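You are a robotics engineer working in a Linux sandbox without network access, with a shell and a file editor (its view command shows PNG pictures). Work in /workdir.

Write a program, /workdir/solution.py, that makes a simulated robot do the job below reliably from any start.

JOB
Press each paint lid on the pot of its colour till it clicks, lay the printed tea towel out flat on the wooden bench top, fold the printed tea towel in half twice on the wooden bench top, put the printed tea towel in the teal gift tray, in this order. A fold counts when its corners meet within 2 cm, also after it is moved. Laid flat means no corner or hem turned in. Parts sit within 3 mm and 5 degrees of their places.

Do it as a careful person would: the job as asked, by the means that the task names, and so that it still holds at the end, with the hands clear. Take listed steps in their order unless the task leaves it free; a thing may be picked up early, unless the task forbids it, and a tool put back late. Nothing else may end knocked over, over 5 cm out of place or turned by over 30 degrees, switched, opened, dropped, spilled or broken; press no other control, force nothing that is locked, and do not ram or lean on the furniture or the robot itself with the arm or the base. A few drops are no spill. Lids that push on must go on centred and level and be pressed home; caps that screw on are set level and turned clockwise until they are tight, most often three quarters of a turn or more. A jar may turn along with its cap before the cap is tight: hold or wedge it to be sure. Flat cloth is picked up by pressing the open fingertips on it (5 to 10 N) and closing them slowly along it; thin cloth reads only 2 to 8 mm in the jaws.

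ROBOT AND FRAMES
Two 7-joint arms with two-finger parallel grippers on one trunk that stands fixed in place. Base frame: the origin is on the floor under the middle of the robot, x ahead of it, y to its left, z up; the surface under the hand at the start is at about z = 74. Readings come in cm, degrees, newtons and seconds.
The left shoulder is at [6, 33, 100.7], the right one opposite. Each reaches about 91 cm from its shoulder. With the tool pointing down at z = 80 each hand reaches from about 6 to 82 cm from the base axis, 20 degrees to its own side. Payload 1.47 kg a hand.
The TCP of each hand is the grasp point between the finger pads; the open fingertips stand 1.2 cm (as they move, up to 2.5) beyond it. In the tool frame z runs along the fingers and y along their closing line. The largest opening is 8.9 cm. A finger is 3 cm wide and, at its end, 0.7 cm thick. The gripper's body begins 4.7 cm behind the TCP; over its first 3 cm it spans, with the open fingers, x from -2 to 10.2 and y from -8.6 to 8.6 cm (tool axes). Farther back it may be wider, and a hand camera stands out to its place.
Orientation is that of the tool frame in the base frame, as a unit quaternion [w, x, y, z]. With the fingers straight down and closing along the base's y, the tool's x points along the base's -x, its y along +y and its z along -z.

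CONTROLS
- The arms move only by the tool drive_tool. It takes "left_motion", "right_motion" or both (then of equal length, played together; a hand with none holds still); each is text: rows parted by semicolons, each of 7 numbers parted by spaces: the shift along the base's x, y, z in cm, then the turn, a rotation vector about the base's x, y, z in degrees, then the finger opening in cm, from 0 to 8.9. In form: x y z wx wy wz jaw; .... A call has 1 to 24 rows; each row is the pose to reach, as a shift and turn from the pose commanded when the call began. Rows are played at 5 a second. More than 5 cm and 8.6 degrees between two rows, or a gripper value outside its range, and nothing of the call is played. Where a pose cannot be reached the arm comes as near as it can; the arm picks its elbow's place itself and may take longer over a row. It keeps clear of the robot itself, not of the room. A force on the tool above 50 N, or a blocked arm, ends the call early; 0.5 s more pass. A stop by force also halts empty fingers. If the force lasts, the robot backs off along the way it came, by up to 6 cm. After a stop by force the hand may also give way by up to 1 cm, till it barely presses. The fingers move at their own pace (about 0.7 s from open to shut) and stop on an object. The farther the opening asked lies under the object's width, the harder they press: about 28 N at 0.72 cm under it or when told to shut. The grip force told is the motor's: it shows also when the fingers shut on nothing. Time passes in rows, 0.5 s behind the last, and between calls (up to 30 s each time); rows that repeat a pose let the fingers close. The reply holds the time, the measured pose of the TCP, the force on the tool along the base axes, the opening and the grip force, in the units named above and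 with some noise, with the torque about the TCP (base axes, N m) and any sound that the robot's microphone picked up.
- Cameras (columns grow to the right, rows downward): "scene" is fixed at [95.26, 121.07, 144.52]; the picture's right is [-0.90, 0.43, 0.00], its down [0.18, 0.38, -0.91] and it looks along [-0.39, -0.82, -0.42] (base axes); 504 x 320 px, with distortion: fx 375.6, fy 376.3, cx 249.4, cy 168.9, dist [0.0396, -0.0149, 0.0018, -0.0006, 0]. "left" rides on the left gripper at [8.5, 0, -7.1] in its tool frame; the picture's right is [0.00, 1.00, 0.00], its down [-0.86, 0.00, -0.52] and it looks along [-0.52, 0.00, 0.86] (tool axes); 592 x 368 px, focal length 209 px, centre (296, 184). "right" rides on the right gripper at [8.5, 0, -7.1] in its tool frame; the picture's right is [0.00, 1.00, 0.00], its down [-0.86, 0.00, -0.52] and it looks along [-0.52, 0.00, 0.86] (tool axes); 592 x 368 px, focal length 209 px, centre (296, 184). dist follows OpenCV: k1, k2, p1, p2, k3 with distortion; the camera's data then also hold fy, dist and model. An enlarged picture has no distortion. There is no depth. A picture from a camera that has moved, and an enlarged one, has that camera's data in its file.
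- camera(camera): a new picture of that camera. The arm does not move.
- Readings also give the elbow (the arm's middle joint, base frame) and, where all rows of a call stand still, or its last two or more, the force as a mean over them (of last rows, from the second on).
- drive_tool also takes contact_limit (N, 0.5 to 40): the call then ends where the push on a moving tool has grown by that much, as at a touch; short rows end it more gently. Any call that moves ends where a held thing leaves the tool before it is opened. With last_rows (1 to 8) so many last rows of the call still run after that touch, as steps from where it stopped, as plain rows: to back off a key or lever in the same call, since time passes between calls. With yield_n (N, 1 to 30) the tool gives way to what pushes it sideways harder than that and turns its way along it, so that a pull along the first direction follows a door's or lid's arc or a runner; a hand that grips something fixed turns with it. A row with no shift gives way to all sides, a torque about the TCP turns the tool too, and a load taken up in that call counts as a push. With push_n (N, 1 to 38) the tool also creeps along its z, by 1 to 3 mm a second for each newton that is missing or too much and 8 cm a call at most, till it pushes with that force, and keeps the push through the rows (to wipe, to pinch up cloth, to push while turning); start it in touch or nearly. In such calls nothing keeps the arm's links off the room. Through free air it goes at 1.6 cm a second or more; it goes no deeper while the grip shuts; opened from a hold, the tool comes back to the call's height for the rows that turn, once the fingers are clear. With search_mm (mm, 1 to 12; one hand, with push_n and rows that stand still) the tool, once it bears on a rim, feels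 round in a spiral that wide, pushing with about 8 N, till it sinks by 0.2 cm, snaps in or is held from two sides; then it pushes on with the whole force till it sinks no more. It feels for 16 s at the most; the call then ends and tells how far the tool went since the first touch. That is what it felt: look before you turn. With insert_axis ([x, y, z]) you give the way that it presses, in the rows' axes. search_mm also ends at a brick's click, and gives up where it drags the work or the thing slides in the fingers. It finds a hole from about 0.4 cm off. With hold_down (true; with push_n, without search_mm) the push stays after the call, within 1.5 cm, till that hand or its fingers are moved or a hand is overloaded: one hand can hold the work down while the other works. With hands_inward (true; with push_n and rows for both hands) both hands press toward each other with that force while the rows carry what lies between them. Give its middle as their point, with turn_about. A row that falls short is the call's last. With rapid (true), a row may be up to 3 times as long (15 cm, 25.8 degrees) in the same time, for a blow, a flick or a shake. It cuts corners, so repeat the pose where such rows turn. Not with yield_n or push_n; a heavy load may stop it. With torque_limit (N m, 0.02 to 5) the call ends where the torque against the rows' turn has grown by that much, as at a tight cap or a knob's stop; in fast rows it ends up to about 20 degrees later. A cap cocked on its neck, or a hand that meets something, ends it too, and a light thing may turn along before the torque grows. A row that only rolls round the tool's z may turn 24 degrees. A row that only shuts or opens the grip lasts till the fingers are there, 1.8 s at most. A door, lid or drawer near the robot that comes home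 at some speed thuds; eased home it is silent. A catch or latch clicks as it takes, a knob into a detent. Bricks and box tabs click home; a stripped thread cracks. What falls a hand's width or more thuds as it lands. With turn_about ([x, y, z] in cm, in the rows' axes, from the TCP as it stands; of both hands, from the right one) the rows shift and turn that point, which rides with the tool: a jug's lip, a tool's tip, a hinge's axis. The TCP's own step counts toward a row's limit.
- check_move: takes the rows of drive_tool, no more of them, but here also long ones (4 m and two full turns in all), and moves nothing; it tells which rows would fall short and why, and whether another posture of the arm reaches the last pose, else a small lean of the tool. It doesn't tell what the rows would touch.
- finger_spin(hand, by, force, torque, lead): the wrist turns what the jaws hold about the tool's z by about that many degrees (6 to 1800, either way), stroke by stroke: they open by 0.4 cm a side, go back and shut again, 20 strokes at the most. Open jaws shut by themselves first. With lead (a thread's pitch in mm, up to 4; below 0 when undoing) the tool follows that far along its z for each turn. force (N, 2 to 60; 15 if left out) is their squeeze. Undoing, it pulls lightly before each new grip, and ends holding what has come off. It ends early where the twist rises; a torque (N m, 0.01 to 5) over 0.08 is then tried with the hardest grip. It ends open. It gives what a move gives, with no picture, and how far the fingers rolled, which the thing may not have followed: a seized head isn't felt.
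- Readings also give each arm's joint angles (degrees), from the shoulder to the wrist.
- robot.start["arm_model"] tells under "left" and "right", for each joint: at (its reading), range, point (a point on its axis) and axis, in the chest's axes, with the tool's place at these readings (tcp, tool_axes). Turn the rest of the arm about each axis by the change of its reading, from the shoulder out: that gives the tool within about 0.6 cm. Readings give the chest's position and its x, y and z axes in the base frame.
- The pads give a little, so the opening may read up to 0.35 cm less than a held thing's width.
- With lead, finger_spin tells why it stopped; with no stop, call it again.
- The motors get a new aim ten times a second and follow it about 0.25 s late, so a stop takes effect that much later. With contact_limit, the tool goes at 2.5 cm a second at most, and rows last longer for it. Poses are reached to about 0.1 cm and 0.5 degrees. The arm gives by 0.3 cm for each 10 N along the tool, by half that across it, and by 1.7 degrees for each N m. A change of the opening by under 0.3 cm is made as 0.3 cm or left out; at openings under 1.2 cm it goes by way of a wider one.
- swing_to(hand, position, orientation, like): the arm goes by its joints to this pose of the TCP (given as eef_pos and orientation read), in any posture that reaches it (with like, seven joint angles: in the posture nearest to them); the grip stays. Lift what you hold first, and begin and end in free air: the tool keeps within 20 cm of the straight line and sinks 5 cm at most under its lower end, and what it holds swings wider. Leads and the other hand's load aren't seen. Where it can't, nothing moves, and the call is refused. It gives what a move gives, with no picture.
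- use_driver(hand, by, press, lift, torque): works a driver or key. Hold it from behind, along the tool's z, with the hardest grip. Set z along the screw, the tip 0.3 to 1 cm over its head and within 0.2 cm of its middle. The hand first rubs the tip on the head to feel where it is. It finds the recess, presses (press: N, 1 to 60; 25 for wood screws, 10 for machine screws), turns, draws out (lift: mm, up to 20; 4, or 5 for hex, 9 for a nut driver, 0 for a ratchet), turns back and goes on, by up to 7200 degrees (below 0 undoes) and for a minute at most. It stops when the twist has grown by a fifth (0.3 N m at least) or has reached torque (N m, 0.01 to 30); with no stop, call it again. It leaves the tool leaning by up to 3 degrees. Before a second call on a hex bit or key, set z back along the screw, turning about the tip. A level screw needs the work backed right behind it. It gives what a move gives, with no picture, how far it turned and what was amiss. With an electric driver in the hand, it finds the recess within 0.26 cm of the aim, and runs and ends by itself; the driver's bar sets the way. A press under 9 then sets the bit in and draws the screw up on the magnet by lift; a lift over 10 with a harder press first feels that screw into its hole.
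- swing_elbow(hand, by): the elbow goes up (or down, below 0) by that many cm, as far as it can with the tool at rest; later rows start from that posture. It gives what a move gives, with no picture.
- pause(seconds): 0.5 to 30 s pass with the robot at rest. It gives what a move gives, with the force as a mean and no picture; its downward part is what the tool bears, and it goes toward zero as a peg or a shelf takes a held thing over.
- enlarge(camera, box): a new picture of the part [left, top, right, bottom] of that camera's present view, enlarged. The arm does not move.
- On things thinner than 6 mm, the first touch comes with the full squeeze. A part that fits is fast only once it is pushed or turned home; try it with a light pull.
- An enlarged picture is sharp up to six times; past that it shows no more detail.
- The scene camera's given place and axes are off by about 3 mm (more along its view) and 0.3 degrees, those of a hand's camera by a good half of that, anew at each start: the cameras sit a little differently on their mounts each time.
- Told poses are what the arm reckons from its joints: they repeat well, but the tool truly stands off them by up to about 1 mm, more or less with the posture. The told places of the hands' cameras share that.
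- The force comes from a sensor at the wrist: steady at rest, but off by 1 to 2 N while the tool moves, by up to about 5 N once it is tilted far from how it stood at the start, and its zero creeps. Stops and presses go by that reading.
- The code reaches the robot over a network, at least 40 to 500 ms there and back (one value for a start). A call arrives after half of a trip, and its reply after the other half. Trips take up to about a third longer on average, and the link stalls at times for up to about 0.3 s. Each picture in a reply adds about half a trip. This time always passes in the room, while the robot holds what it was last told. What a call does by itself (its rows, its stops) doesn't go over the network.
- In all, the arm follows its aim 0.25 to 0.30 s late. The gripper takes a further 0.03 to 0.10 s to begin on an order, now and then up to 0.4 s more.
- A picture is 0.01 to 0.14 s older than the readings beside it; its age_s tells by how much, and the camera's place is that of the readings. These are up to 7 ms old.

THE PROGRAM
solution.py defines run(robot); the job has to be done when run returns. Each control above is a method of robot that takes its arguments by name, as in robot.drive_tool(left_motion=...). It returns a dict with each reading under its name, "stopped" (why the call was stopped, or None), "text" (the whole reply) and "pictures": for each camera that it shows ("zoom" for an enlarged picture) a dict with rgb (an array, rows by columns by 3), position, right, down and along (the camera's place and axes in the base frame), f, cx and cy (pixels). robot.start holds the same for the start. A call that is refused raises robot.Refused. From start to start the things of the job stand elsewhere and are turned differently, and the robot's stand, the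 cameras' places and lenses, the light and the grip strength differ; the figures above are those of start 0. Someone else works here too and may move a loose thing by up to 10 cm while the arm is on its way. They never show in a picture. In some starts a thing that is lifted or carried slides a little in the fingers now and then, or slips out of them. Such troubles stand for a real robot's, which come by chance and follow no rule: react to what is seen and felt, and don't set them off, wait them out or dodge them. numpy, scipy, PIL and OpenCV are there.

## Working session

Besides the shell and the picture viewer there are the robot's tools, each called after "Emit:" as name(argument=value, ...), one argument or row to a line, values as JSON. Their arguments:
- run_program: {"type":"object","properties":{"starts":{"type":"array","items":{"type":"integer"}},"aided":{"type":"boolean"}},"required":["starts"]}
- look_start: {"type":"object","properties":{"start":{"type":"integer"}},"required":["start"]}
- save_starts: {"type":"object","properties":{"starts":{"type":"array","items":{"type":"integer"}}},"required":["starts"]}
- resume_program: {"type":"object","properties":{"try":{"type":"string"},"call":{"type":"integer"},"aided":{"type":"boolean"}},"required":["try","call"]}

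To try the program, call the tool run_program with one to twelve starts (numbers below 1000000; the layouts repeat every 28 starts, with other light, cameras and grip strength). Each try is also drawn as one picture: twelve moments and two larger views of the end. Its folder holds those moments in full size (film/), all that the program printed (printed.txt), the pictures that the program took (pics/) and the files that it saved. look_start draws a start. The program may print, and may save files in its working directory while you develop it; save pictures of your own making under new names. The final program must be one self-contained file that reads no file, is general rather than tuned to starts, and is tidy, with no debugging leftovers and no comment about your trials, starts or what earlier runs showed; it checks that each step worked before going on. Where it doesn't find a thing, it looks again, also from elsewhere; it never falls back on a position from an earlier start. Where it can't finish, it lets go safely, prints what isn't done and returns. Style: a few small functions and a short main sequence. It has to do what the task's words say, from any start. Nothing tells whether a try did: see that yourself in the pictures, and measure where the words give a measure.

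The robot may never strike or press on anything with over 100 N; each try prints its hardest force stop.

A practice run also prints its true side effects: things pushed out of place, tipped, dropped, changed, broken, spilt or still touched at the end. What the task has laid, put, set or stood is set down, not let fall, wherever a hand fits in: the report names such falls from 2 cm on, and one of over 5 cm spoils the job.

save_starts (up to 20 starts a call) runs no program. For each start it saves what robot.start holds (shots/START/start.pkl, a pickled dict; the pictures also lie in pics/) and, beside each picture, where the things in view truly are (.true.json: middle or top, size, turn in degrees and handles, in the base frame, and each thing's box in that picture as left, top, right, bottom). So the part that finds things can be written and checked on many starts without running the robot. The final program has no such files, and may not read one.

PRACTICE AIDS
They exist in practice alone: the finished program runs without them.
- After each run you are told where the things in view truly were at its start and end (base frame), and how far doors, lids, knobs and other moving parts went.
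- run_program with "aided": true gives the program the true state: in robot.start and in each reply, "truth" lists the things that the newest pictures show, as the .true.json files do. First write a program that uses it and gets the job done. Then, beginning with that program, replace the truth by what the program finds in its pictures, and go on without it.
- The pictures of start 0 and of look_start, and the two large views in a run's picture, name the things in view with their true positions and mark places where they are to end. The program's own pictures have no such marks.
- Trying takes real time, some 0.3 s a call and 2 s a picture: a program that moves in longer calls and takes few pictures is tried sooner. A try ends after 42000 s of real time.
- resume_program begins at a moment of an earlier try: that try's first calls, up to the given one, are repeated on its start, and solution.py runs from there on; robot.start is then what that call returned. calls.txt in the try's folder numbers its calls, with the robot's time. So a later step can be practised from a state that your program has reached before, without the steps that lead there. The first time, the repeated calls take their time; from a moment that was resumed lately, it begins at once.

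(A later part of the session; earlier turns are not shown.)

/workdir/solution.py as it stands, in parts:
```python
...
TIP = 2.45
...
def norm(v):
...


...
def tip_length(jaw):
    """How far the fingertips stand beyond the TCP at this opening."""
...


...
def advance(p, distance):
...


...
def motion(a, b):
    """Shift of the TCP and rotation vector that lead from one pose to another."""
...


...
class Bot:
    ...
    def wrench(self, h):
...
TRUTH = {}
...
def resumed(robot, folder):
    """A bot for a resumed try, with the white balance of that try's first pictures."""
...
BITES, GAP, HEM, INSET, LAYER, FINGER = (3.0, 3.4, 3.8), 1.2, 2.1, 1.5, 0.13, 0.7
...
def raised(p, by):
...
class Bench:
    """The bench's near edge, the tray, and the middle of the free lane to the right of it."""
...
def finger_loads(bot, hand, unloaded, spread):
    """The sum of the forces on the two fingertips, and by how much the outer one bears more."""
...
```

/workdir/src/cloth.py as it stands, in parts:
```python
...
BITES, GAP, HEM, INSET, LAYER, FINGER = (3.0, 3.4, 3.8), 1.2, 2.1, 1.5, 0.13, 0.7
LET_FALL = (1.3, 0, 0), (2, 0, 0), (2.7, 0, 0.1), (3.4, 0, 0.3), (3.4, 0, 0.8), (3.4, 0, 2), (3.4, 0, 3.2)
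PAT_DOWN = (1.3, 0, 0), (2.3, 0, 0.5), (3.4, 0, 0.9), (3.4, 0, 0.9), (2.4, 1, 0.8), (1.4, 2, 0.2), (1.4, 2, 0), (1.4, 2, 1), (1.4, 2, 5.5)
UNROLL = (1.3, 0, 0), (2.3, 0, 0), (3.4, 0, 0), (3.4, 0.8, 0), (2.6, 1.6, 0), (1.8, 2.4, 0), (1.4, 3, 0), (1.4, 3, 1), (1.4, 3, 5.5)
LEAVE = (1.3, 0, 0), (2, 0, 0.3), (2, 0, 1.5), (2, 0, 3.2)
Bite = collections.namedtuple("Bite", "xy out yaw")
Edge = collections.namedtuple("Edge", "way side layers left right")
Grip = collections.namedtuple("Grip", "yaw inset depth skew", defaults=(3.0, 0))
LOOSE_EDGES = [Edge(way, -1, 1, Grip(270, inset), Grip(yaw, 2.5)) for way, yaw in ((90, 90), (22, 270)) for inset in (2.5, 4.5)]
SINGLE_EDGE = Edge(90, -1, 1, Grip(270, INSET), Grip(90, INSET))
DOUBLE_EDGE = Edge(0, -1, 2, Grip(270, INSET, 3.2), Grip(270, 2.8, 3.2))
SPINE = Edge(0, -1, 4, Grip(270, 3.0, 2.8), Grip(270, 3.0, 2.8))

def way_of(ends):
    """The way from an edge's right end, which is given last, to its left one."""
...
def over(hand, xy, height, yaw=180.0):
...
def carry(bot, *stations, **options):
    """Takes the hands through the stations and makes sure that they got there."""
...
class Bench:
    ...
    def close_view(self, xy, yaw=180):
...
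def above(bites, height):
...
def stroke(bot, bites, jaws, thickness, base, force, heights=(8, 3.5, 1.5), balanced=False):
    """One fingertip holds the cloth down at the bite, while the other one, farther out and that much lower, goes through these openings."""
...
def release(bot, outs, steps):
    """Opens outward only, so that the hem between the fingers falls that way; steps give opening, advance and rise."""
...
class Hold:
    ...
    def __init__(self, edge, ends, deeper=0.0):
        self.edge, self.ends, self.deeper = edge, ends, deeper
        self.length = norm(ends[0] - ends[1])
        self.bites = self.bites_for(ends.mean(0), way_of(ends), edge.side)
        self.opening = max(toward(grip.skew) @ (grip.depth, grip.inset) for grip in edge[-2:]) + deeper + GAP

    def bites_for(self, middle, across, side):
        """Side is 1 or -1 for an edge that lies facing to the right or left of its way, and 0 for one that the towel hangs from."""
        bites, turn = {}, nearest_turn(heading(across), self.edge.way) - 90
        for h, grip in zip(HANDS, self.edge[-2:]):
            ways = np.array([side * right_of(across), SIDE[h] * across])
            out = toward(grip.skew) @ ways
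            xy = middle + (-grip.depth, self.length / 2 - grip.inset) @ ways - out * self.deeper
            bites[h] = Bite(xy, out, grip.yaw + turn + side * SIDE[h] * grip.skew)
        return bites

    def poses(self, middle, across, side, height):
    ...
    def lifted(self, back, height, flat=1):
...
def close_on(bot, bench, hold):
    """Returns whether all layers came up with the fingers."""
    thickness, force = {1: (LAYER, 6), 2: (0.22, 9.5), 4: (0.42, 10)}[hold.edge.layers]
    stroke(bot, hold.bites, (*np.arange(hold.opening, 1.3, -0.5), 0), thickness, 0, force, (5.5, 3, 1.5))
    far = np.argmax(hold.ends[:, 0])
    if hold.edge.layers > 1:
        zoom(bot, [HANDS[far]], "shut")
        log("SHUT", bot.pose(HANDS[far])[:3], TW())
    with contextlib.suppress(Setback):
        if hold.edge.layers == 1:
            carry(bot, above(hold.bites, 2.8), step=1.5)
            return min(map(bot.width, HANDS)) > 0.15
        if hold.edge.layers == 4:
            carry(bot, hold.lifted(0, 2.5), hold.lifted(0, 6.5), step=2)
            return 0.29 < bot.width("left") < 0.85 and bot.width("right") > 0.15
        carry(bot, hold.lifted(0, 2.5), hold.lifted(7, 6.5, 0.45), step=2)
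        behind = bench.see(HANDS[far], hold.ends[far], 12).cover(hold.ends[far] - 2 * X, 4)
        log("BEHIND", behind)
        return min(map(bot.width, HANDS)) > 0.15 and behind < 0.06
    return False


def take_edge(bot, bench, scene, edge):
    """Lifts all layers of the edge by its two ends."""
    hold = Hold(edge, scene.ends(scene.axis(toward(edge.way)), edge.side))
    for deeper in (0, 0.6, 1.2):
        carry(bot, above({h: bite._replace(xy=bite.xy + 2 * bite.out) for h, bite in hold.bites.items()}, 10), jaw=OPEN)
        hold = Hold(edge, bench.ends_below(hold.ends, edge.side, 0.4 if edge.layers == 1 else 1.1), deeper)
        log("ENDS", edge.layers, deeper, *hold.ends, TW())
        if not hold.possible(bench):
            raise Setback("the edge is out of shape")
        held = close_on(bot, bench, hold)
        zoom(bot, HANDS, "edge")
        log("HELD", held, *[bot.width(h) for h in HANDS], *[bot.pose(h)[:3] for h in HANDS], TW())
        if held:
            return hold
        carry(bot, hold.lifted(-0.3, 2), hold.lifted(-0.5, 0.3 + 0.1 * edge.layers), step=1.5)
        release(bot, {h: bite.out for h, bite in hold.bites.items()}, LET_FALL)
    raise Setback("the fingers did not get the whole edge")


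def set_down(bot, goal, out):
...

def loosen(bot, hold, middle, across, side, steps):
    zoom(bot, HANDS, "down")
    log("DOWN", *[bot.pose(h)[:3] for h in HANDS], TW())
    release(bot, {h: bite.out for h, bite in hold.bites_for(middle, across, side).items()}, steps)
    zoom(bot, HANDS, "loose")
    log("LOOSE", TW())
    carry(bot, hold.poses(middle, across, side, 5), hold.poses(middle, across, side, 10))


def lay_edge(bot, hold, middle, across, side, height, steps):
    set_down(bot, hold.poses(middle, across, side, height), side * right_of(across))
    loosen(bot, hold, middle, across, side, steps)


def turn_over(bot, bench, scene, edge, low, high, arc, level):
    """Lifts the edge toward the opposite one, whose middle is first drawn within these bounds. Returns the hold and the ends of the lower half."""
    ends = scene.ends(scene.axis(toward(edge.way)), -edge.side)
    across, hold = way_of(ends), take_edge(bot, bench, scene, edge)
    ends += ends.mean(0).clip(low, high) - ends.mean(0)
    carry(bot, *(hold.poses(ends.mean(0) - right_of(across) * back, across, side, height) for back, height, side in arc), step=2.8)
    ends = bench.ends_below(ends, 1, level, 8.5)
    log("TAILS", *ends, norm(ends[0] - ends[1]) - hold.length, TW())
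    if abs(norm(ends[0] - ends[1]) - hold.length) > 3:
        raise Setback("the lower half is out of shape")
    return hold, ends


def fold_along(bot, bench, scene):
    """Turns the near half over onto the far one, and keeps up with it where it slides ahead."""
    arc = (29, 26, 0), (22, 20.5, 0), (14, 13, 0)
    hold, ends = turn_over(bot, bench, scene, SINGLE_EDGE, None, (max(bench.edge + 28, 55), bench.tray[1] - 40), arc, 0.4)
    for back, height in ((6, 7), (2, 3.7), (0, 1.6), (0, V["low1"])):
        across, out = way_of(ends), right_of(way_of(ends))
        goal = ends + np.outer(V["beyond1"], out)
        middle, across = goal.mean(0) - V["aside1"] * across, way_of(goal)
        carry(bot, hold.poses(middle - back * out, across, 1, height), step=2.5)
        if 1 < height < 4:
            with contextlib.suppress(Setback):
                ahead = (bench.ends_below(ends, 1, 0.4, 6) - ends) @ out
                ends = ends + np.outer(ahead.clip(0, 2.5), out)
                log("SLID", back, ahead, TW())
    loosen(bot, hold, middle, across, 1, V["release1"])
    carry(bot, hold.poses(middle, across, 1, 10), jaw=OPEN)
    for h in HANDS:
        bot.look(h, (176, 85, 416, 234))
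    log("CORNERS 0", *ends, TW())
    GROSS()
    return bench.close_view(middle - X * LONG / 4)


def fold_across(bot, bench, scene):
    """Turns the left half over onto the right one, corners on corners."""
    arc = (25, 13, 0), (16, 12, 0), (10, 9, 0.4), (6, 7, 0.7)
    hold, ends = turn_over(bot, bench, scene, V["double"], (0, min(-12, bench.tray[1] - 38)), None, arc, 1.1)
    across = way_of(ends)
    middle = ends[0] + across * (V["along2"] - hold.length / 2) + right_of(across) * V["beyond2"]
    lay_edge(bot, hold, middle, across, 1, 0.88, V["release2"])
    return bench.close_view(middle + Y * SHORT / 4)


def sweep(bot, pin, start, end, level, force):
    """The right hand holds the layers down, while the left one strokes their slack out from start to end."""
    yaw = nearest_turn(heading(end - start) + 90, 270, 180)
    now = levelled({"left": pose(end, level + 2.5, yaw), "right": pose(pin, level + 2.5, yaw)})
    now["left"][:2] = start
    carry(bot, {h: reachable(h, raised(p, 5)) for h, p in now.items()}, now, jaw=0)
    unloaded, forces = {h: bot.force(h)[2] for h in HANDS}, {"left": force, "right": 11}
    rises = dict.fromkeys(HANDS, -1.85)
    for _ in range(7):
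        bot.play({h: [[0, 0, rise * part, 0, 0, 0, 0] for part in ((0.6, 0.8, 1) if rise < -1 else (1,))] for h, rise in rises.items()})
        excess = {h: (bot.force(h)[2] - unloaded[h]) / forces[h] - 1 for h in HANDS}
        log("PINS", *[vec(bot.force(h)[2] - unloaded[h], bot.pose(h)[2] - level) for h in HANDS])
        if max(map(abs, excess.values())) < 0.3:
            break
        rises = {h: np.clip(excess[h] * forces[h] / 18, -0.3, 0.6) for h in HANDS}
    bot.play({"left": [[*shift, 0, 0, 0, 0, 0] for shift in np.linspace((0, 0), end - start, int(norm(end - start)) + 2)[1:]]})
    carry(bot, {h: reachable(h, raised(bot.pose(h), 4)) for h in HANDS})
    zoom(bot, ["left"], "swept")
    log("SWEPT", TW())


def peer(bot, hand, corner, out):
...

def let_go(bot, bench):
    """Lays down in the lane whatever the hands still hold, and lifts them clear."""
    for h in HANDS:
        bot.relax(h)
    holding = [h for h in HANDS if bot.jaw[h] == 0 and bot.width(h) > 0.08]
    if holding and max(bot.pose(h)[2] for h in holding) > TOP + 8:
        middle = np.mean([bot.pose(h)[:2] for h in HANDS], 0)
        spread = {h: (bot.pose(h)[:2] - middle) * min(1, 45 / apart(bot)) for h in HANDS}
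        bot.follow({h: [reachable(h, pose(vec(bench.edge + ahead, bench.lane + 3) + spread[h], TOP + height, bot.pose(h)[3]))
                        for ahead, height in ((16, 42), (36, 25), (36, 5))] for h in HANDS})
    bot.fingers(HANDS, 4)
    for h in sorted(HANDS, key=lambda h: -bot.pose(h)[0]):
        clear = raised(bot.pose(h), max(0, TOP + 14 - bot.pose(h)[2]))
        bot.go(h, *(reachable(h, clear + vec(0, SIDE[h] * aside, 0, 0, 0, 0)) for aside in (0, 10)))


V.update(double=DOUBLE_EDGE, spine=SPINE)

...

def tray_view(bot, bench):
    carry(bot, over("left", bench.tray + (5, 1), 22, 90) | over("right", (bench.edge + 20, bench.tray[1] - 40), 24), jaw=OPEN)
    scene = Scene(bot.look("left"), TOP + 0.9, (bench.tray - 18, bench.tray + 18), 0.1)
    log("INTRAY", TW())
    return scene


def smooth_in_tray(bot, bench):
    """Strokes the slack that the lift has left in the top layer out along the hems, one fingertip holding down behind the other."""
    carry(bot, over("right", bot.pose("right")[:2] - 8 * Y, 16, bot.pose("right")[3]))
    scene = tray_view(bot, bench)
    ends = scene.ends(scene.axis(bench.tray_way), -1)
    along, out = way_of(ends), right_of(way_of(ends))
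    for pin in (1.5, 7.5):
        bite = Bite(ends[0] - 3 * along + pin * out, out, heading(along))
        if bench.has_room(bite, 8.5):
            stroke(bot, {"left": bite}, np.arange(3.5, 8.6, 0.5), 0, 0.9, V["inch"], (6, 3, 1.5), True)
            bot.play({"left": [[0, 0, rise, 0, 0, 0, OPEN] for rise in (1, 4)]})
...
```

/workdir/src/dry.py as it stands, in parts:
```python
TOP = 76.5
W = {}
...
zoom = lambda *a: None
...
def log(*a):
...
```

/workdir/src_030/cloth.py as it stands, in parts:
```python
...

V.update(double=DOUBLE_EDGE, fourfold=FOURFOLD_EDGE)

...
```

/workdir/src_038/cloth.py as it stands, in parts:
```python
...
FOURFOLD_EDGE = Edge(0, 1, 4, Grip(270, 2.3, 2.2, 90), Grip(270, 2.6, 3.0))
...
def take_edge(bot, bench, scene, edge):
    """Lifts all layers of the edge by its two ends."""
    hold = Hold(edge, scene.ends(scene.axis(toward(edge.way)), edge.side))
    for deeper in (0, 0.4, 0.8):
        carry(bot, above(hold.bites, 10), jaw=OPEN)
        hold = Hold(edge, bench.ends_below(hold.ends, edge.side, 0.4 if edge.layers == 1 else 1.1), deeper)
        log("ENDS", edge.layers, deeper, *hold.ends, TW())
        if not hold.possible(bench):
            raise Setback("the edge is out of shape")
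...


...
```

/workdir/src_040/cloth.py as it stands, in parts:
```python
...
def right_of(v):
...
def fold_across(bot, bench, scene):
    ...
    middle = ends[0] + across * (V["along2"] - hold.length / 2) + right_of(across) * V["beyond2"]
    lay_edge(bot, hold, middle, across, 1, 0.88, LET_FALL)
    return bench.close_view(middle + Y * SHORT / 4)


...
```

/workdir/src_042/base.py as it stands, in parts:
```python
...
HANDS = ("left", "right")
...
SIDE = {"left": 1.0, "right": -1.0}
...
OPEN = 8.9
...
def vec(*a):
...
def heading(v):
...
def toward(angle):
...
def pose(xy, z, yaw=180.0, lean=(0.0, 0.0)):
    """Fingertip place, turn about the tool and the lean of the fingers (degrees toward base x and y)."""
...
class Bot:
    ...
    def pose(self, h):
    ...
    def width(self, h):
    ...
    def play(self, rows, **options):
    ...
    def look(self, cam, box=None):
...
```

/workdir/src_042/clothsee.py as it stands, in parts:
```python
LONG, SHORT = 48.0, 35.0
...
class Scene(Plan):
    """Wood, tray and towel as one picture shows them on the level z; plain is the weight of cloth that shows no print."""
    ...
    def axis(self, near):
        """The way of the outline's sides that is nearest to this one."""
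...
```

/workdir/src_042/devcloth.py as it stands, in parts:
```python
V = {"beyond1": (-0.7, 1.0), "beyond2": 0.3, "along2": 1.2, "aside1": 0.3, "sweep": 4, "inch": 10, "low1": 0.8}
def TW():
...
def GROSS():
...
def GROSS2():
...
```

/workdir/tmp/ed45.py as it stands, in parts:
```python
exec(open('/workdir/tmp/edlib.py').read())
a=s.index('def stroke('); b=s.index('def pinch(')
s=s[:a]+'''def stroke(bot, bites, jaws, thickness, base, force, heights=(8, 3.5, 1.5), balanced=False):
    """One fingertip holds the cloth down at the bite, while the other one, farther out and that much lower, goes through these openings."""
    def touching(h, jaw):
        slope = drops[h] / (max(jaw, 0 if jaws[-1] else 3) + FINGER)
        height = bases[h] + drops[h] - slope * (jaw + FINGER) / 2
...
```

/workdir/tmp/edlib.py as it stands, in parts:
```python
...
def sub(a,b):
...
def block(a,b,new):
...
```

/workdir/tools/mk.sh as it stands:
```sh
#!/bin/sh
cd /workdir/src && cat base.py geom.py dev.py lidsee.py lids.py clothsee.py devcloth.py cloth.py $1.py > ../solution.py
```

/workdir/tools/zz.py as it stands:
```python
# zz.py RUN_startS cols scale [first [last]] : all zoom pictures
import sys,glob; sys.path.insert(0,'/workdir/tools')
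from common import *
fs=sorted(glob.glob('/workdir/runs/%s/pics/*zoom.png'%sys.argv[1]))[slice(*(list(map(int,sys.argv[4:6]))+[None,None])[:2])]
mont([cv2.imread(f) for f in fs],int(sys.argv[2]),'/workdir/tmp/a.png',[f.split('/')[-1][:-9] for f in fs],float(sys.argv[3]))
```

View /workdir/tmp/a.png

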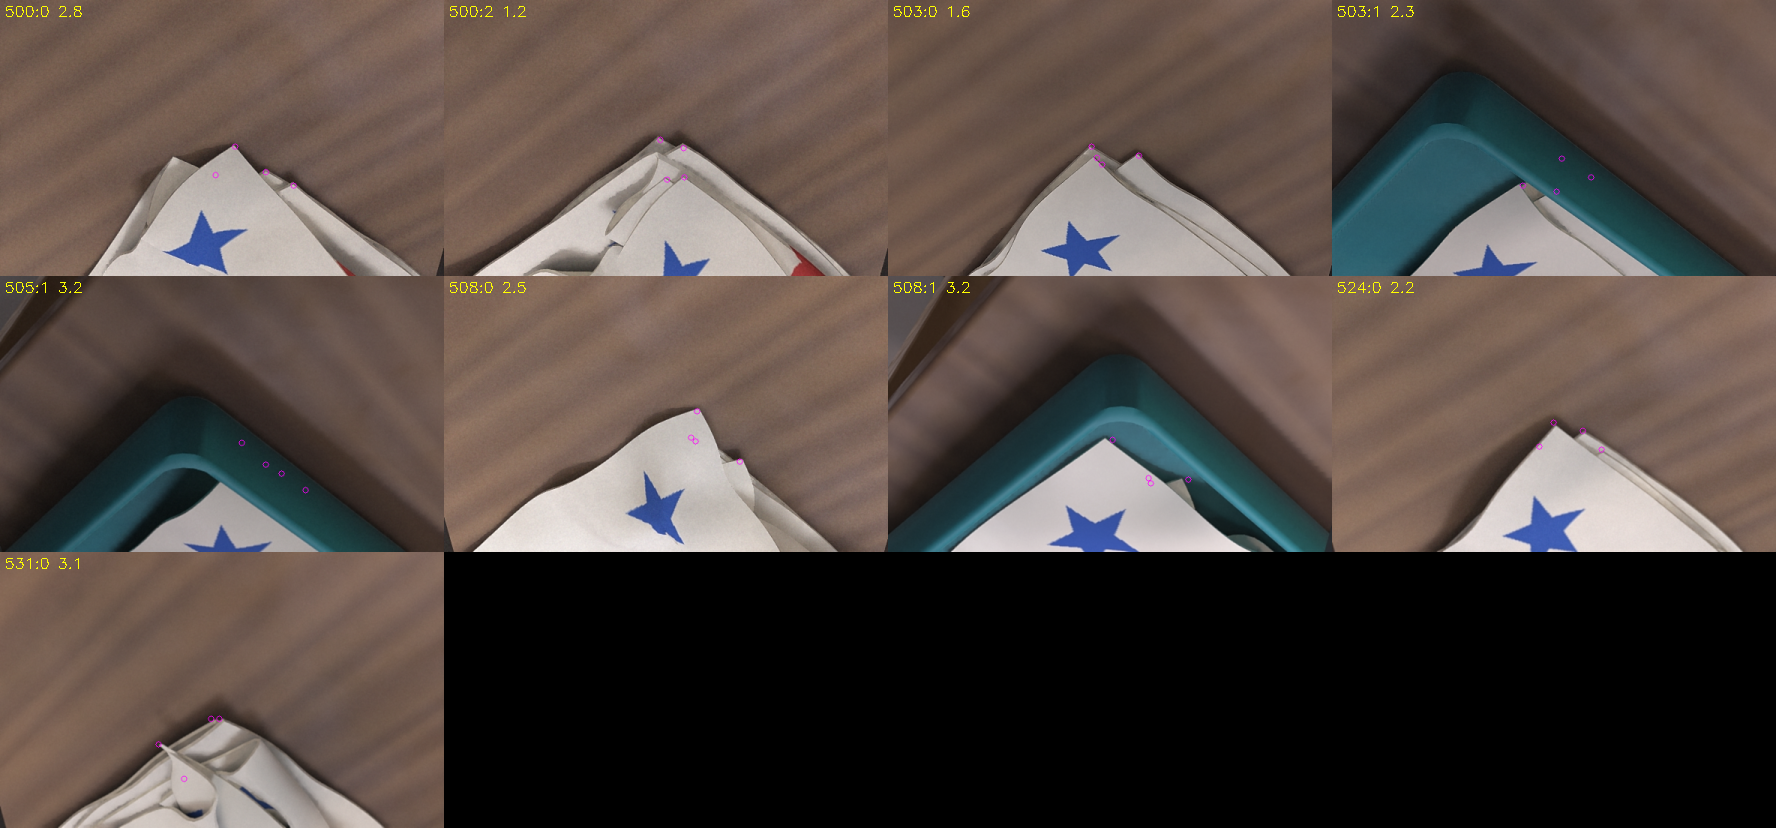

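```bash
cd /workdir && cp -r src src_045 && cat tmp/edlib.py
cat > tmp/ed46.py <<'EOF'
exec(open('/workdir/tmp/edlib.py').read())
block('UNROLL = ', 'Bite = collections', '')
sub('Grip = collections.namedtuple("Grip", "yaw inset depth skew", defaults=(3.0, 0))','Grip = collections.namedtuple("Grip", "yaw inset depth out", defaults=(3.0, (1, 0)))')
sub('SPINE = Edge(0, -1, 4, Grip(270, 3.0, 2.8), Grip(270, 3.0, 2.8))','FOURFOLD_EDGE = Edge(180, -1, 4, Grip(60, 3.0, 3.5, toward(30)), Grip(225, 1.3, 1.3, (0, 0)))')
sub('''        self.opening = max(toward(grip.skew) @ (grip.depth, grip.inset) for grip in edge[-2:]) + deeper + GAP
''','''        self.opening = 7.5 if edge.layers == 4 else edge.left.depth + deeper + GAP
''')
sub('''            out = toward(grip.skew) @ ways
            xy = middle + (-grip.depth, self.length / 2 - grip.inset) @ ways - out * self.deeper
            bites[h] = Bite(xy, out, grip.yaw + turn + side * SIDE[h] * grip.skew)
''','''            xy = middle + (vec(-grip.depth, self.length / 2 - grip.inset) - vec(*grip.out) * self.deeper) @ ways
            bites[h] = Bite(xy, grip.out @ ways, grip.yaw + turn)
''')
sub('''            carry(bot, hold.lifted(0, 2.5), hold.lifted(0, 6.5), step=2)
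            return 0.29 < bot.width("left") < 0.85 and bot.width("right") > 0.15
''','''            carry(bot, hold.lifted(0, 2.5), hold.lifted(4, 6.5, 0.6), step=2)
            return bot.width("left") > 0.15 and bot.width("right") > 0.45
''')
sub('4: (0.42, 10)}','4: (0.45, 8)}')
sub('''    for deeper in (0, 0.6, 1.2):
        carry(bot, above({h: bite._replace(xy=bite.xy + 2 * bite.out) for h, bite in hold.bites.items()}, 10), jaw=OPEN)
''','''    for deeper in (0, 0.4, 0.8):
        if edge.layers == 4:
            carry(bot, above(hold.bites, 7) | {"right": above(hold.bites, 20)["right"]}, jaw=OPEN)
        carry(bot, above({h: bite._replace(xy=bite.xy + 2 * bite.out) for h, bite in hold.bites.items()}, 10), jaw=OPEN)
''')
block('def loosen(', 'def turn_over(', '''def lay_edge(bot, hold, middle, across, side, height, steps):
    bites = hold.bites_for(middle, across, side)
    set_down(bot, hold.poses(middle, across, side, height), side * right_of(across))
    zoom(bot, HANDS, "down")
    log("DOWN", *[bot.pose(h)[:3] for h in HANDS], TW())
    release(bot, {h: bite.out for h, bite in bites.items()}, steps)
    log("LOOSE", TW())
    if hold.edge.layers == 2:
        stroke(bot, {h: b._replace(xy=b.xy - 2.8 * b.out) for h, b in bites.items()}, np.arange(1.3, 6, 0.5), -0.12, 0.53, V["iron"], (4, 1.5))
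        bot.play({h: [[0, 0, rise, 0, 0, 0, 6.5] for rise in (1, 3)] for h in HANDS})
    carry(bot, hold.poses(middle, across, side, 6), hold.poses(middle, across, side, 10))


''')
block('def fold_along(', 'def fold_across(', '''def fold_along(bot, bench, scene):
    """Turns the near half over onto the far one."""
    arc = (29, 26, 0), (22, 20.5, 0), (14, 13, 0)
    hold, ends = turn_over(bot, bench, scene, SINGLE_EDGE, None, (max(bench.edge + 28, 55), bench.tray[1] - 40), arc, 0.4)
    ends += np.outer(V["beyond1"], right_of(way_of(ends)))
    middle, across = ends.mean(0) - V["aside1"] * way_of(ends), way_of(ends)
    carry(bot, hold.poses(middle - 6 * right_of(across), across, 1, 7), step=2.8)
    lay_edge(bot, hold, middle, across, 1, 0.95, PAT_DOWN)
    carry(bot, hold.poses(middle - 2 * right_of(across), across, 1, 10), jaw=OPEN)
    for h in HANDS:
        bot.look(h, (176, 85, 416, 234))
    log("CORNERS 0", *ends, TW())
    GROSS()
    return bench.close_view(middle - X * LONG / 4)


''')
sub('0.88, V["release2"])','0.88, LET_FALL)')
block('def sweep(', 'def let_go(', '''def peer(bot, hand, corner, yaw):
    """An enlarged view straight down on this place."""
    carry(bot, over(hand, corner + 7 * toward(yaw), 9, yaw), jaw=OPEN)
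    pic = bot.look(hand, (200, 22, 392, 142))
    log("PEER", TW())
    return pic


def put_in_tray(bot, bench, scene):
    """Lifts the folded towel by its open side, so that the corners are held together, and lays it in with its fold first."""
    hold, across = take_edge(bot, bench, scene, V["fourfold"]), bench.tray_way
    start, angle, far = hold.ends.mean(0) + 9 * Y, heading(way_of(hold.ends)) % 360, right_of(across)
    way = (0, 0.1, 11), (0.05, 0.25, 17), (0.2, 0.45, 21), (0.5, 0.7, 22), (1, 1, 22)
    carry(bot, *(hold.poses(start + (bench.tray + 8.5 * far - start) * gone, toward(angle + (90 - angle) * turned), -0.3, z) for gone, turned, z in way), step=3.5)
    bot.look("scene"); bot.look("left"); bot.look("right"); log("HUNG", bot.width("left"), bot.width("right"), TW())
    descent = (8.5, 15.5, -0.3), (6.5, 12.5, -0.3), (0, 8, -0.5)
    carry(bot, *(hold.poses(bench.tray + far * ahead, across, side, z) for ahead, z, side in descent), step=2)
    lay_edge(bot, hold, bench.tray - 8.3 * far, across, -1, 1.1, LET_FALL)


''')
sub('V.update(double=DOUBLE_EDGE, spine=SPINE)','V.update(double=DOUBLE_EDGE, fourfold=FOURFOLD_EDGE)')
s=s[:s.index('def tray_view(')]+'''def tray_view(bot, bench):
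    carry(bot, over("right", bot.pose("right")[:2] - 8 * Y, 16, bot.pose("right")[3]))
    carry(bot, over("left", bench.tray + (0, 4), 22, 90) | over("right", (bench.edge + 20, bench.tray[1] - 45), 24), jaw=OPEN)
    scene = Scene(bot.look("left"), TOP + 0.9, (bench.tray - 18, bench.tray + 18), 0.1)
    log("INTRAY", TW())
    peer(bot, "left", scene.ends(scene.axis(Y), -1)[1], 60)


def finish(bot, bench, scene):
    scene = fold_across(bot, bench, scene)
    log("JUDGE", TW())
    GROSS2()
    peer(bot, "right", scene.ends(scene.axis(X), 1)[0], 135)
    scene = REPAIR(bot, bench, scene)
    put_in_tray(bot, bench, scene)
    tray_view(bot, bench)
'''
open(p,'w').write(s)
EOF
python tmp/ed46.py && sed -i 's/^V = .*/V = {"beyond1": (-0.2, 0.7), "beyond2": 0.45, "along2": 0.8, "aside1": 0.0, "iron": 3.5}/' src/devcloth.py && grep -n "skew\|LEAVE\|UNROLL" src/cloth.py; cat src/dry.py; cat tmp/t7.py
```

```text
import re
p='/workdir/src/cloth.py'; s=open(p).read()
def sub(a,b):
    global s
    assert s.count(a)==1,(s.count(a),a); s=s.replace(a,b)
def block(a,b,new):
    global s
    i=s.index(a); j=s.index(b,i) if b else len(s); s=s[:i]+new+s[j:]


TOP = 76.5
W = {}
_log = log
_init = Plan.__init__
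Bot.width = lambda self, h: 0.4
Bot.wrench = lambda self, h: vec(0, 0, 11 if self.pose(h)[2] < TOP + 1.2 else 0, 0, 0, 0)
zoom = lambda *a: None


def fake_look(self, cam, box=None):
    if cam == "scene":
        return None
    p = self.pose(cam); R = rotation(p)
    return dict(position=tcp(p) + R.apply([8.5, 0, -7.1]), right=R.apply([0, 1, 0]), down=R.apply([-.856, 0, -.517]), along=R.apply([-.517, 0, .856]), f=209, cx=296, cy=184, rgb=np.zeros((240, 592, 3), np.uint8))


Bot.look = fake_look


def paint(self, pic, z, low, high, cell):
    _init(self, pic, z, low, high, cell)
    xy = self.xy; rgb = self.rgb
    rgb[:] = 60
    rgb[xy[..., 0] > W["xn"]] = (140, 110, 88)
    rgb[(abs(xy - W["tray"]) < TRAY_SIZE / 2).all(-1)] = (20, 130, 140)
    o, u, v, a, b = W["towel"]
    q = (xy - o) @ np.array([u, v]).T
    m = (q > 0).all(-1) & (q < (a, b)).all(-1)
    rgb[m] = 235
    rgb[m & (norm((q - STARS[0] + (5.33, 3.5)) % (10.67, 7) - (5.33, 3.5)) < 1.2)] = (50, 80, 190)
    rgb[m & (norm((q - HEARTS[0] + (5.33, 3.5)) % (10.67, 7) - (5.33, 3.5)) < 1.2) & (q[..., 1] > 3) & (q[..., 1] < 32)] = (200, 50, 50)
    rgb[~self.seen] = 0


Plan.__init__ = paint


def log(*a):
    _log(*a)
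    b = W.get("bench"); k = str(a[0])
    if k.startswith("#") and b:
        _log("    elbows", b.bot.state["left_elbow"], b.bot.state["right_elbow"], b.bot.state["left_joint angles"], b.bot.state["right_joint angles"])
    if k == "PRESS":
        W["n"] += 1
        if W["n"] == 1:
            W["towel"] = vec(b.edge + 24, b.lane + 2), toward(25), toward(115), 33, 14
        if W["n"] == 2:
            W["towel"] = vec(b.edge + 16, b.lane - 5), toward(-20), toward(70), 33, 14
        if W["n"] == 3:
            s = 1 if START % 2 else -1
            W["towel"] = vec(b.edge + 7, min(b.lane + 10, 0) - 4), toward(-20 - 36 * s), toward(-20 + 54 * s), 30, 20
        if W["n"] == 4:
            W["towel"] = vec(b.edge + 12, b.lane + 1), toward(-54), toward(36), 30, 30
        if W["n"] == 5:
            W["towel"] = vec(max(b.edge + 4, 27), b.lane - 17.5), X, Y, 40, 35
            if START > 0 and START % 2:
                W["towel"] = vec(b.edge + 18, b.lane + 18), -Y, X, 42, 35
        if W["n"] == 6:
            W["towel"] = vec(max(b.edge + 3, 26), b.lane - 17.5), X, Y, 49, 35.4
    if k == "ENDS" and W["n"] >= 6:
        W["m"] = W.get("m", 0) + 1
        x = max(b.edge + 28, 55) - 24.3
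        if W["m"] == 1:
            W["towel"] = vec(x, b.lane - 17.5), X, Y, 24.3, 35
        if W["m"] == 2:
            W["towel"] = W["towel"][:4] + (28,)
        if W["m"] == 3:
            W["towel"] = W["towel"][0] + (0, 8), X, Y, 24.3, 10
    if k == "HUNG":
        W["towel"] = b.tray - (9.6, 13.15), X, Y, 17.5, 24.3
    if k == "HELD" and W.get("m") == 2:
        W["towel"] = vec(W["towel"][0][0], max(W["towel"][0][1], min(-12, b.tray[1] - 38))), X, Y, 24.3, 17.5


def run(robot):
    try:
        bot = Bot(Spy(robot))
        W.update(xn=TRUTH["wooden bench top"]["top"][0] - 40, tray=vec(*TRUTH["towel tray"]["top"][:2]), n=0)
        W["towel"] = vec(*TRUTH["printed tea towel"]["centre"][:2]) - (10, 7), X, Y, 20, 14
        W["bench"] = bench = Bench(bot)
        log("BENCH", bench.edge, bench.lane, bench.tray, bench.tray_way)
        bot.go("right", pose((38, -46), 114, 340), pose((58, bench.lane - 36), 85, 180))
        pack_towel(bot, bench)
        log("DONE")
    except Exception:
        log(_tb.format_exc())

wood_colour = lambda pic: (np.log(145 / 93), np.log(93))
Scene.lies_flat = lambda self: self.area() > 1600

white_balance = lambda pic: np.ones(3)
V.update(release1=UNROLL, release2=UNROLL); GROSS = GROSS2 = lambda: 0
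# offline rehearsal with IK check of every row
import sys; sys.path.insert(0,'tools')
from fake import *
import ik as K
g={}; exec(open('solution.py').read(),g)
class F2(Fake):
    q={'left':None,'right':None}
    def drive_tool(s,**kw):
        st0=s.st
        for h in ('left','right'):
            if h+'_motion' in kw:
                rs=kw[h+'_motion'].split(';'); m=0
                for i in range(1,len(rs)+1):
                    t=s.t; b=g['Bot'].__new__(g['Bot']); b.state=Fake.drive_tool(s,**{h+'_motion':';'.join(rs[:i])}); s.st=st0; s.t=t
                    m=max(m,g['stretch'](h,b.pose(h)))
                if m>64.35: print('STRETCHWARN',h,round(m,2),b.pose(h).round(1))
        st=Fake.drive_tool(s,**kw); b=g['Bot'].__new__(g['Bot']); b.state=st
        for h in ('left','right'):
            if h+'_motion' in kw and kw[h+'_motion'].count(';')>1:
                p=b.pose(h); q,e=K.ik(h,p)
                rel=p[3]-g['heading'](p[:3]-g['SHOULDER'][h])
                if e>0.3 or not 10<rel<350: print('IKWARN',h,p.round(1),round(e,1),round(rel))
        return st
g['run'](F2(int(sys.argv[1])))
```

```bash
cd /workdir && sed -i 's/^V.update(release1=UNROLL, release2=UNROLL); GROSS = GROSS2 = lambda: 0/GROSS = GROSS2 = lambda: 0; REPAIR = lambda bot, bench, scene: scene/; s/^Bot.width = lambda self, h: 0.4/Bot.width = lambda self, h: 0.5/' src/dry.py && python - <<'EOF'
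p='/workdir/src/dry.py'; s=open(p).read()
s=s.replace('''    if k == "ENDS" and W["n"] >= 6:''','''    if k == "ENDS" and W["n"] >= 6 and a[1] < 4:''')
open(p,'w').write(s)
EOF
tools/mk.sh dry; for k in 0 2 6 7 13 18 23; do echo == $k; python tmp/t7.py $k | grep -E "WARN|DONE|Error|Setback|File" | cut -c1-170 | tail -8; done
```

```text
== 0
DONE
== 2
DONE
== 6
DONE
== 7
DONE
== 13
DONE
== 18
DONE
== 23
DONE
```

```bash
cd /workdir && cat > src/e24.py <<'EOF'

ORDER = [3, 0, 1, 2]


def layers():
    return np.array(TRUTH["printed tea towel"]["own_corners"])[ORDER]


def note(bot, hand, tag):
    bot.look(hand, (166, 100, 426, 262))
    c = layers()
    r = (c - (*c[:3, :2].mean(0), 74)) * (1, -1, 1)
    log("STATE %-8s" % tag, " ".join("(%4.1f %4.1f %4.1f)" % tuple(p) for p in r), "xy %.1f" % norm((c[:, None] - c)[..., :2]).max(), "at", c[:3, :2].mean(0), bot.width(hand))


def hover(bot, hand, yaw=180):
    carry(bot, over(hand, layers().mean(0)[:2] + 4 * toward(yaw), 8, yaw), jaw=OPEN)


def drag(bot, hand, pin, inward, yaw, jaws, base, force):
    def at(jaw):
        slope = step / (jaw + FINGER)
        return advance(pose(pin + inward * jaw / 2, TOP + base + step / 2, yaw, inward * np.degrees(slope)), TIP - tip_length(jaw))
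    step = LAYER
    carry(bot, *({hand: raised(at(jaws[0]), z)} for z in (6, 3, 1.5)), jaw=jaws[0])
    unloaded, now = bot.wrench(hand), at(jaws[0])
    carry(bot, {hand: now}, step=0.4)
    for jaw, ahead in zip(jaws, jaws[1:]):
        for _ in range(5):
            press, excess = finger_loads(bot, hand, unloaded, inward * (jaw + FINGER))
            log("LOAD", jaw, vec(press, excess, step, base))
            if press - abs(excess) > 0.5 * force:
                break
            tilt = 0.07 * np.clip(excess / press, -1, 1) if press > 3 else 0
            step += tilt
            base += np.clip((press - force) / 20, -force / 25, 0.6) - tilt / 2
            bot.play({hand: [[*motion(now, at(jaw)), jaw]]})
            now = at(jaw)
        bot.play({hand: [[*motion(now, at(ahead)), ahead]]})
        now = at(ahead)
        log("AFTER", vec(*finger_loads(bot, hand, unloaded, inward * (ahead + FINGER))))


def draw_out(bot, hand, out, side, yaw):
    c = layers()[:, :2]
    outline, top = (c[:3] @ out).max(), c[3] @ out
    log("DEFICIT", outline - top)
    if outline - top < 0.9:
        return
    xy = out * (outline - 0.55) + side * ((c @ side).min() - 1.5)
    gap = outline - top + 0.9
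    drag(bot, hand, xy, -out, yaw, np.linspace(gap, 1.25, max(2, int((gap - 1.25) / 0.45) + 1)), 0.45, 10)
    note(bot, hand, "drawn")
    bot.play({hand: [[0, 0, rise, 0, 0, 0, 1.25] for rise in (0.7, 2, 5)]})


def REPAIR(bot, bench, scene):
    along = scene.axis(X)
    out = right_of(along)
    hover(bot, "right")
    note(bot, "right", "folded")
    draw_out(bot, "right", out, along, heading(along) + 180)
    hover(bot, "right")
    note(bot, "right", "y")
    draw_out(bot, "right", along, out, heading(along) + 90)
    hover(bot, "right")
    note(bot, "right", "x")
    return scene


def run(robot):
    try:
        bot = resumed(robot, "042_start552")
        bench = Bench(bot)
        finish(bot, bench, bench.close_view(vec(46, -8)))
    except Exception:
        log(_tb.format_exc())
EOF
tools/mk.sh e24; python -c "
import ast; ast.parse(open('solution.py').read())"
```

```text
(no output)
```

Emit:
resume_program(
  try="042_start552",
  call=131,
  aided=true,
)

```text
start 552: the program ran to its end; ended at 359 s after 79 calls; force stops 0; side effects: none; picture: runs/046_start552/film.png
truly, at the start (base frame, cm): red paint lid middle [38.6, -46.7, 75.5], turned 157.0 degrees; yellow paint lid middle [27.2, -64.2, 74.6], turned 158.0 degrees; green paint lid middle [45.4, -44.8, 75.3], turned 11.0 degrees; blue paint lid middle [43.3, -54.0, 75.5], turned 9.0 degrees; orange paint lid middle [26.3, -47.2, 75.3], turned -168.0 degrees; black paint lid middle [23.5, -57.1, 74.6], turned -3.0 degrees; printed tea towel middle [62.5, 30.0, 76.0], its own corners [[67.8, 36.0, 74.1], [60.4, 36.1, 74.1], [64.1, 31.7, 74.8], [66.2, 35.6, 75.3]], 21% lying open; wooden bench top top [62.3, -12.8, 74.0], turned 90.0 degrees; towel tray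 top [34.6, 30.4, 74.4], turned -91.0 degrees; teal gift tray middle [34.6, 30.4, 75.7], turned -91.0 degrees; lid board middle [36.3, -49.8, 74.4], turned -90.0 degrees; paint set middle [55.3, -48.8, 76.1], turned -90.0 degrees
truly, at the end (base frame, cm): red paint lid middle [38.6, -46.7, 75.5], turned 157.0 degrees; yellow paint lid middle [27.2, -64.2, 74.6], turned 158.0 degrees; green paint lid middle [45.4, -44.8, 75.3], turned 11.0 degrees; blue paint lid middle [43.3, -54.0, 75.5], turned 9.0 degrees; orange paint lid middle [26.3, -47.2, 75.3], turned -168.0 degrees; black paint lid middle [23.5, -57.1, 74.6], turned -3.0 degrees; printed tea towel middle [35.6, 27.4, 75.6], its own corners [[25.5, 19.2, 76.2], [24.8, 18.8, 76.2], [24.3, 20.0, 78.2], [26.9, 19.8, 74.7]], 25% lying open; wooden bench top top [62.3, -12.8, 74.0], turned 90.0 degrees; towel tray top [34.6, 30.4, 74.4], turned -91.0 degrees; teal gift tray middle [34.6, 30.4, 75.7], turned -91.0 degrees; lid board middle [36.3, -49.8, 74.4], turned -90.0 degrees; paint set middle [55.3, -48.8, 76.1], turned -90.0 degrees
```

```bash
cd /workdir; grep -E "^(STATE|DEFICIT|LOAD|AFTER|HELD|SHUT|HUNG|DOWN|LOOSE|JUDGE|INTRAY|ENDS|Trace|SETB)" runs/046_start552/log.txt | cut -c1-210; python tools/zz.py 046_start552 4 0.7
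```

```text
ENDS 2 0 [58.29, 9.39] [34.01, 10.33] TW (58.9 -25.2 0.2) (57.6 8.8 1.6) (58.0 9.1 0.8) (58.7 -25.1 0.1) xy 34.3 xyz 34.3 open 0.52 top 1.7
LOAD [0.4, 0.75, 0.26, 0.05] [-0.1, 0.89, 0.26, 0.05]
LOAD [6.1, 1.62, 0.26, -0.33] [4.2, 2.29, 0.26, -0.33]
LOAD [9.3, 3.41, 0.26, -0.5] [8.8, 0.68, 0.26, -0.6]
SHUT [56.89, 6.29, 74.26] TW (58.3 -25.2 0.2) (57.9 6.5 2.8) (58.2 6.4 0.1) (58.2 -25.1 0.1) xy 31.7 xyz 31.8 open 0.48 top 2.8
HELD True 0.32 0.6 [56.27, 0.99, 79.89] [36.31, 1.37, 79.91] TW (58.3 -25.2 0.2) (57.3 0.9 8.5) (57.6 1.0 5.8) (58.2 -25.1 0.1) xy 26.2 xyz 27.4 open 0.4 top 8.5
DOWN [59.12, -9.5, 74.92] [39.25, -11.16, 74.97] TW (59.5 -12.6 0.3) (60.1 -9.5 3.6) (60.4 -9.3 0.9) (59.3 -12.6 0.2) xy 3.5 xyz 4.7 open 0.26 top 3.6
LOOSE TW (59.7 -13.0 0.2) (60.4 -13.0 0.9) (60.2 -10.0 2.1) (59.6 -12.9 0.1) xy 3.0 xyz 3.6 open 0.27 top 2.7
LOAD [2.7, -2.31, -0.14, 0.58] [2.2, -0.54, -0.14, 0.58]
JUDGE TW (59.7 -12.8 0.2) (60.4 -13.0 0.7) (60.7 -11.5 1.7) (59.6 -12.7 0.1) xy 1.6 xyz 2.3 open 0.27 top 2.7
STATE folded   (-0.3 -0.1  0.1) (-0.2 -0.0  0.2) ( 0.5  0.2  0.7) ( 0.8 -1.3  1.7) xy 1.6 at [59.9, -12.83] 8.83
DEFICIT 1.46
LOAD 2.36 [1.3, 1.0, 0.13, 0.45]
LOAD 2.36 [6.0, 2.01, 0.13, 0.05]
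LOAD 2.36 [9.8, -1.7, 0.15, -0.16]
AFTER [9.0, -0.42]
LOAD 1.81 [9.0, -0.42, 0.15, -0.16]
AFTER [9.2, 1.1]
STATE drawn    (-0.3 -0.1  0.0) (-0.2 -0.0  0.1) ( 0.6  0.1  0.2) ( 0.8 -1.1  1.7) xy 1.5 at [60.03, -12.6] 1.2
STATE y        (-0.3 -0.1  0.1) (-0.2 -0.0  0.2) ( 0.5  0.2  0.6) ( 0.6 -1.0  2.0) xy 1.3 at [59.9, -13.13] 8.88
DEFICIT -0.21
STATE x        (-0.3 -0.1  0.1) (-0.2 -0.0  0.2) ( 0.5  0.2  0.6) ( 0.6 -1.0  2.0) xy 1.3 at [59.9, -13.13] 8.88
ENDS 4 0 [36.01, -15.21] [60.85, -12.75] TW (59.7 -13.1 0.2) (60.4 -13.3 0.6) (60.5 -12.1 2.0) (59.6 -13.0 0.1) xy 1.3 xyz 2.3 open 0.27 top 2.7
LOAD [0.0, 0.5, 0.54, 0.05] [2.5, 0.0, 0.0, 0.05]
LOAD [2.9, 3.15, 0.54, -0.27] [5.8, 0.0, 0.0, -0.23]
LOAD [5.8, 3.24, 0.54, -0.52] [6.2, 0.0, 0.0, -0.34]
SHUT [59.46, -11.52, 74.18] TW (60.1 -12.0 1.3) (60.1 -12.4 1.0) (59.7 -11.5 3.5) (59.7 -11.6 0.1) xy 1.0 xyz 3.4 open 0.23 top 4.1
HELD True 0.36 0.6 [38.22, -8.63, 80.08] [59.03, -8.15, 79.91] TW (59.6 -8.7 7.1) (59.7 -9.0 6.8) (59.2 -8.1 9.3) (59.2 -8.2 5.8) xy 1.0 xyz 3.5 open 0.21 top 9.9
HUNG 0.36 0.48 TW (42.6 18.3 23.2) (42.4 18.3 22.9) (43.1 18.5 25.7) (43.2 18.7 21.9) xy 0.9 xyz 3.8 open 0.11 top 26.1
DOWN [29.75, 39.94, 75.12] [27.02, 19.26, 75.13] TW (26.4 18.8 2.3) (26.2 18.7 2.0) (26.9 19.0 4.7) (27.0 19.1 1.0) xy 0.9 xyz 3.7 open 0.22 top 5.2
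LOOSE TW (25.7 19.1 3.0) (25.2 18.8 3.1) (26.9 20.7 7.4) (27.1 19.6 1.2) xy 2.5 xyz 6.3 open 0.24 top 7.4
INTRAY TW (25.5 19.2 2.2) (24.8 18.8 2.2) (24.3 20.0 4.2) (26.9 19.8 0.7) xy 2.6 xyz 4.4 open 0.25 top 4.7
```

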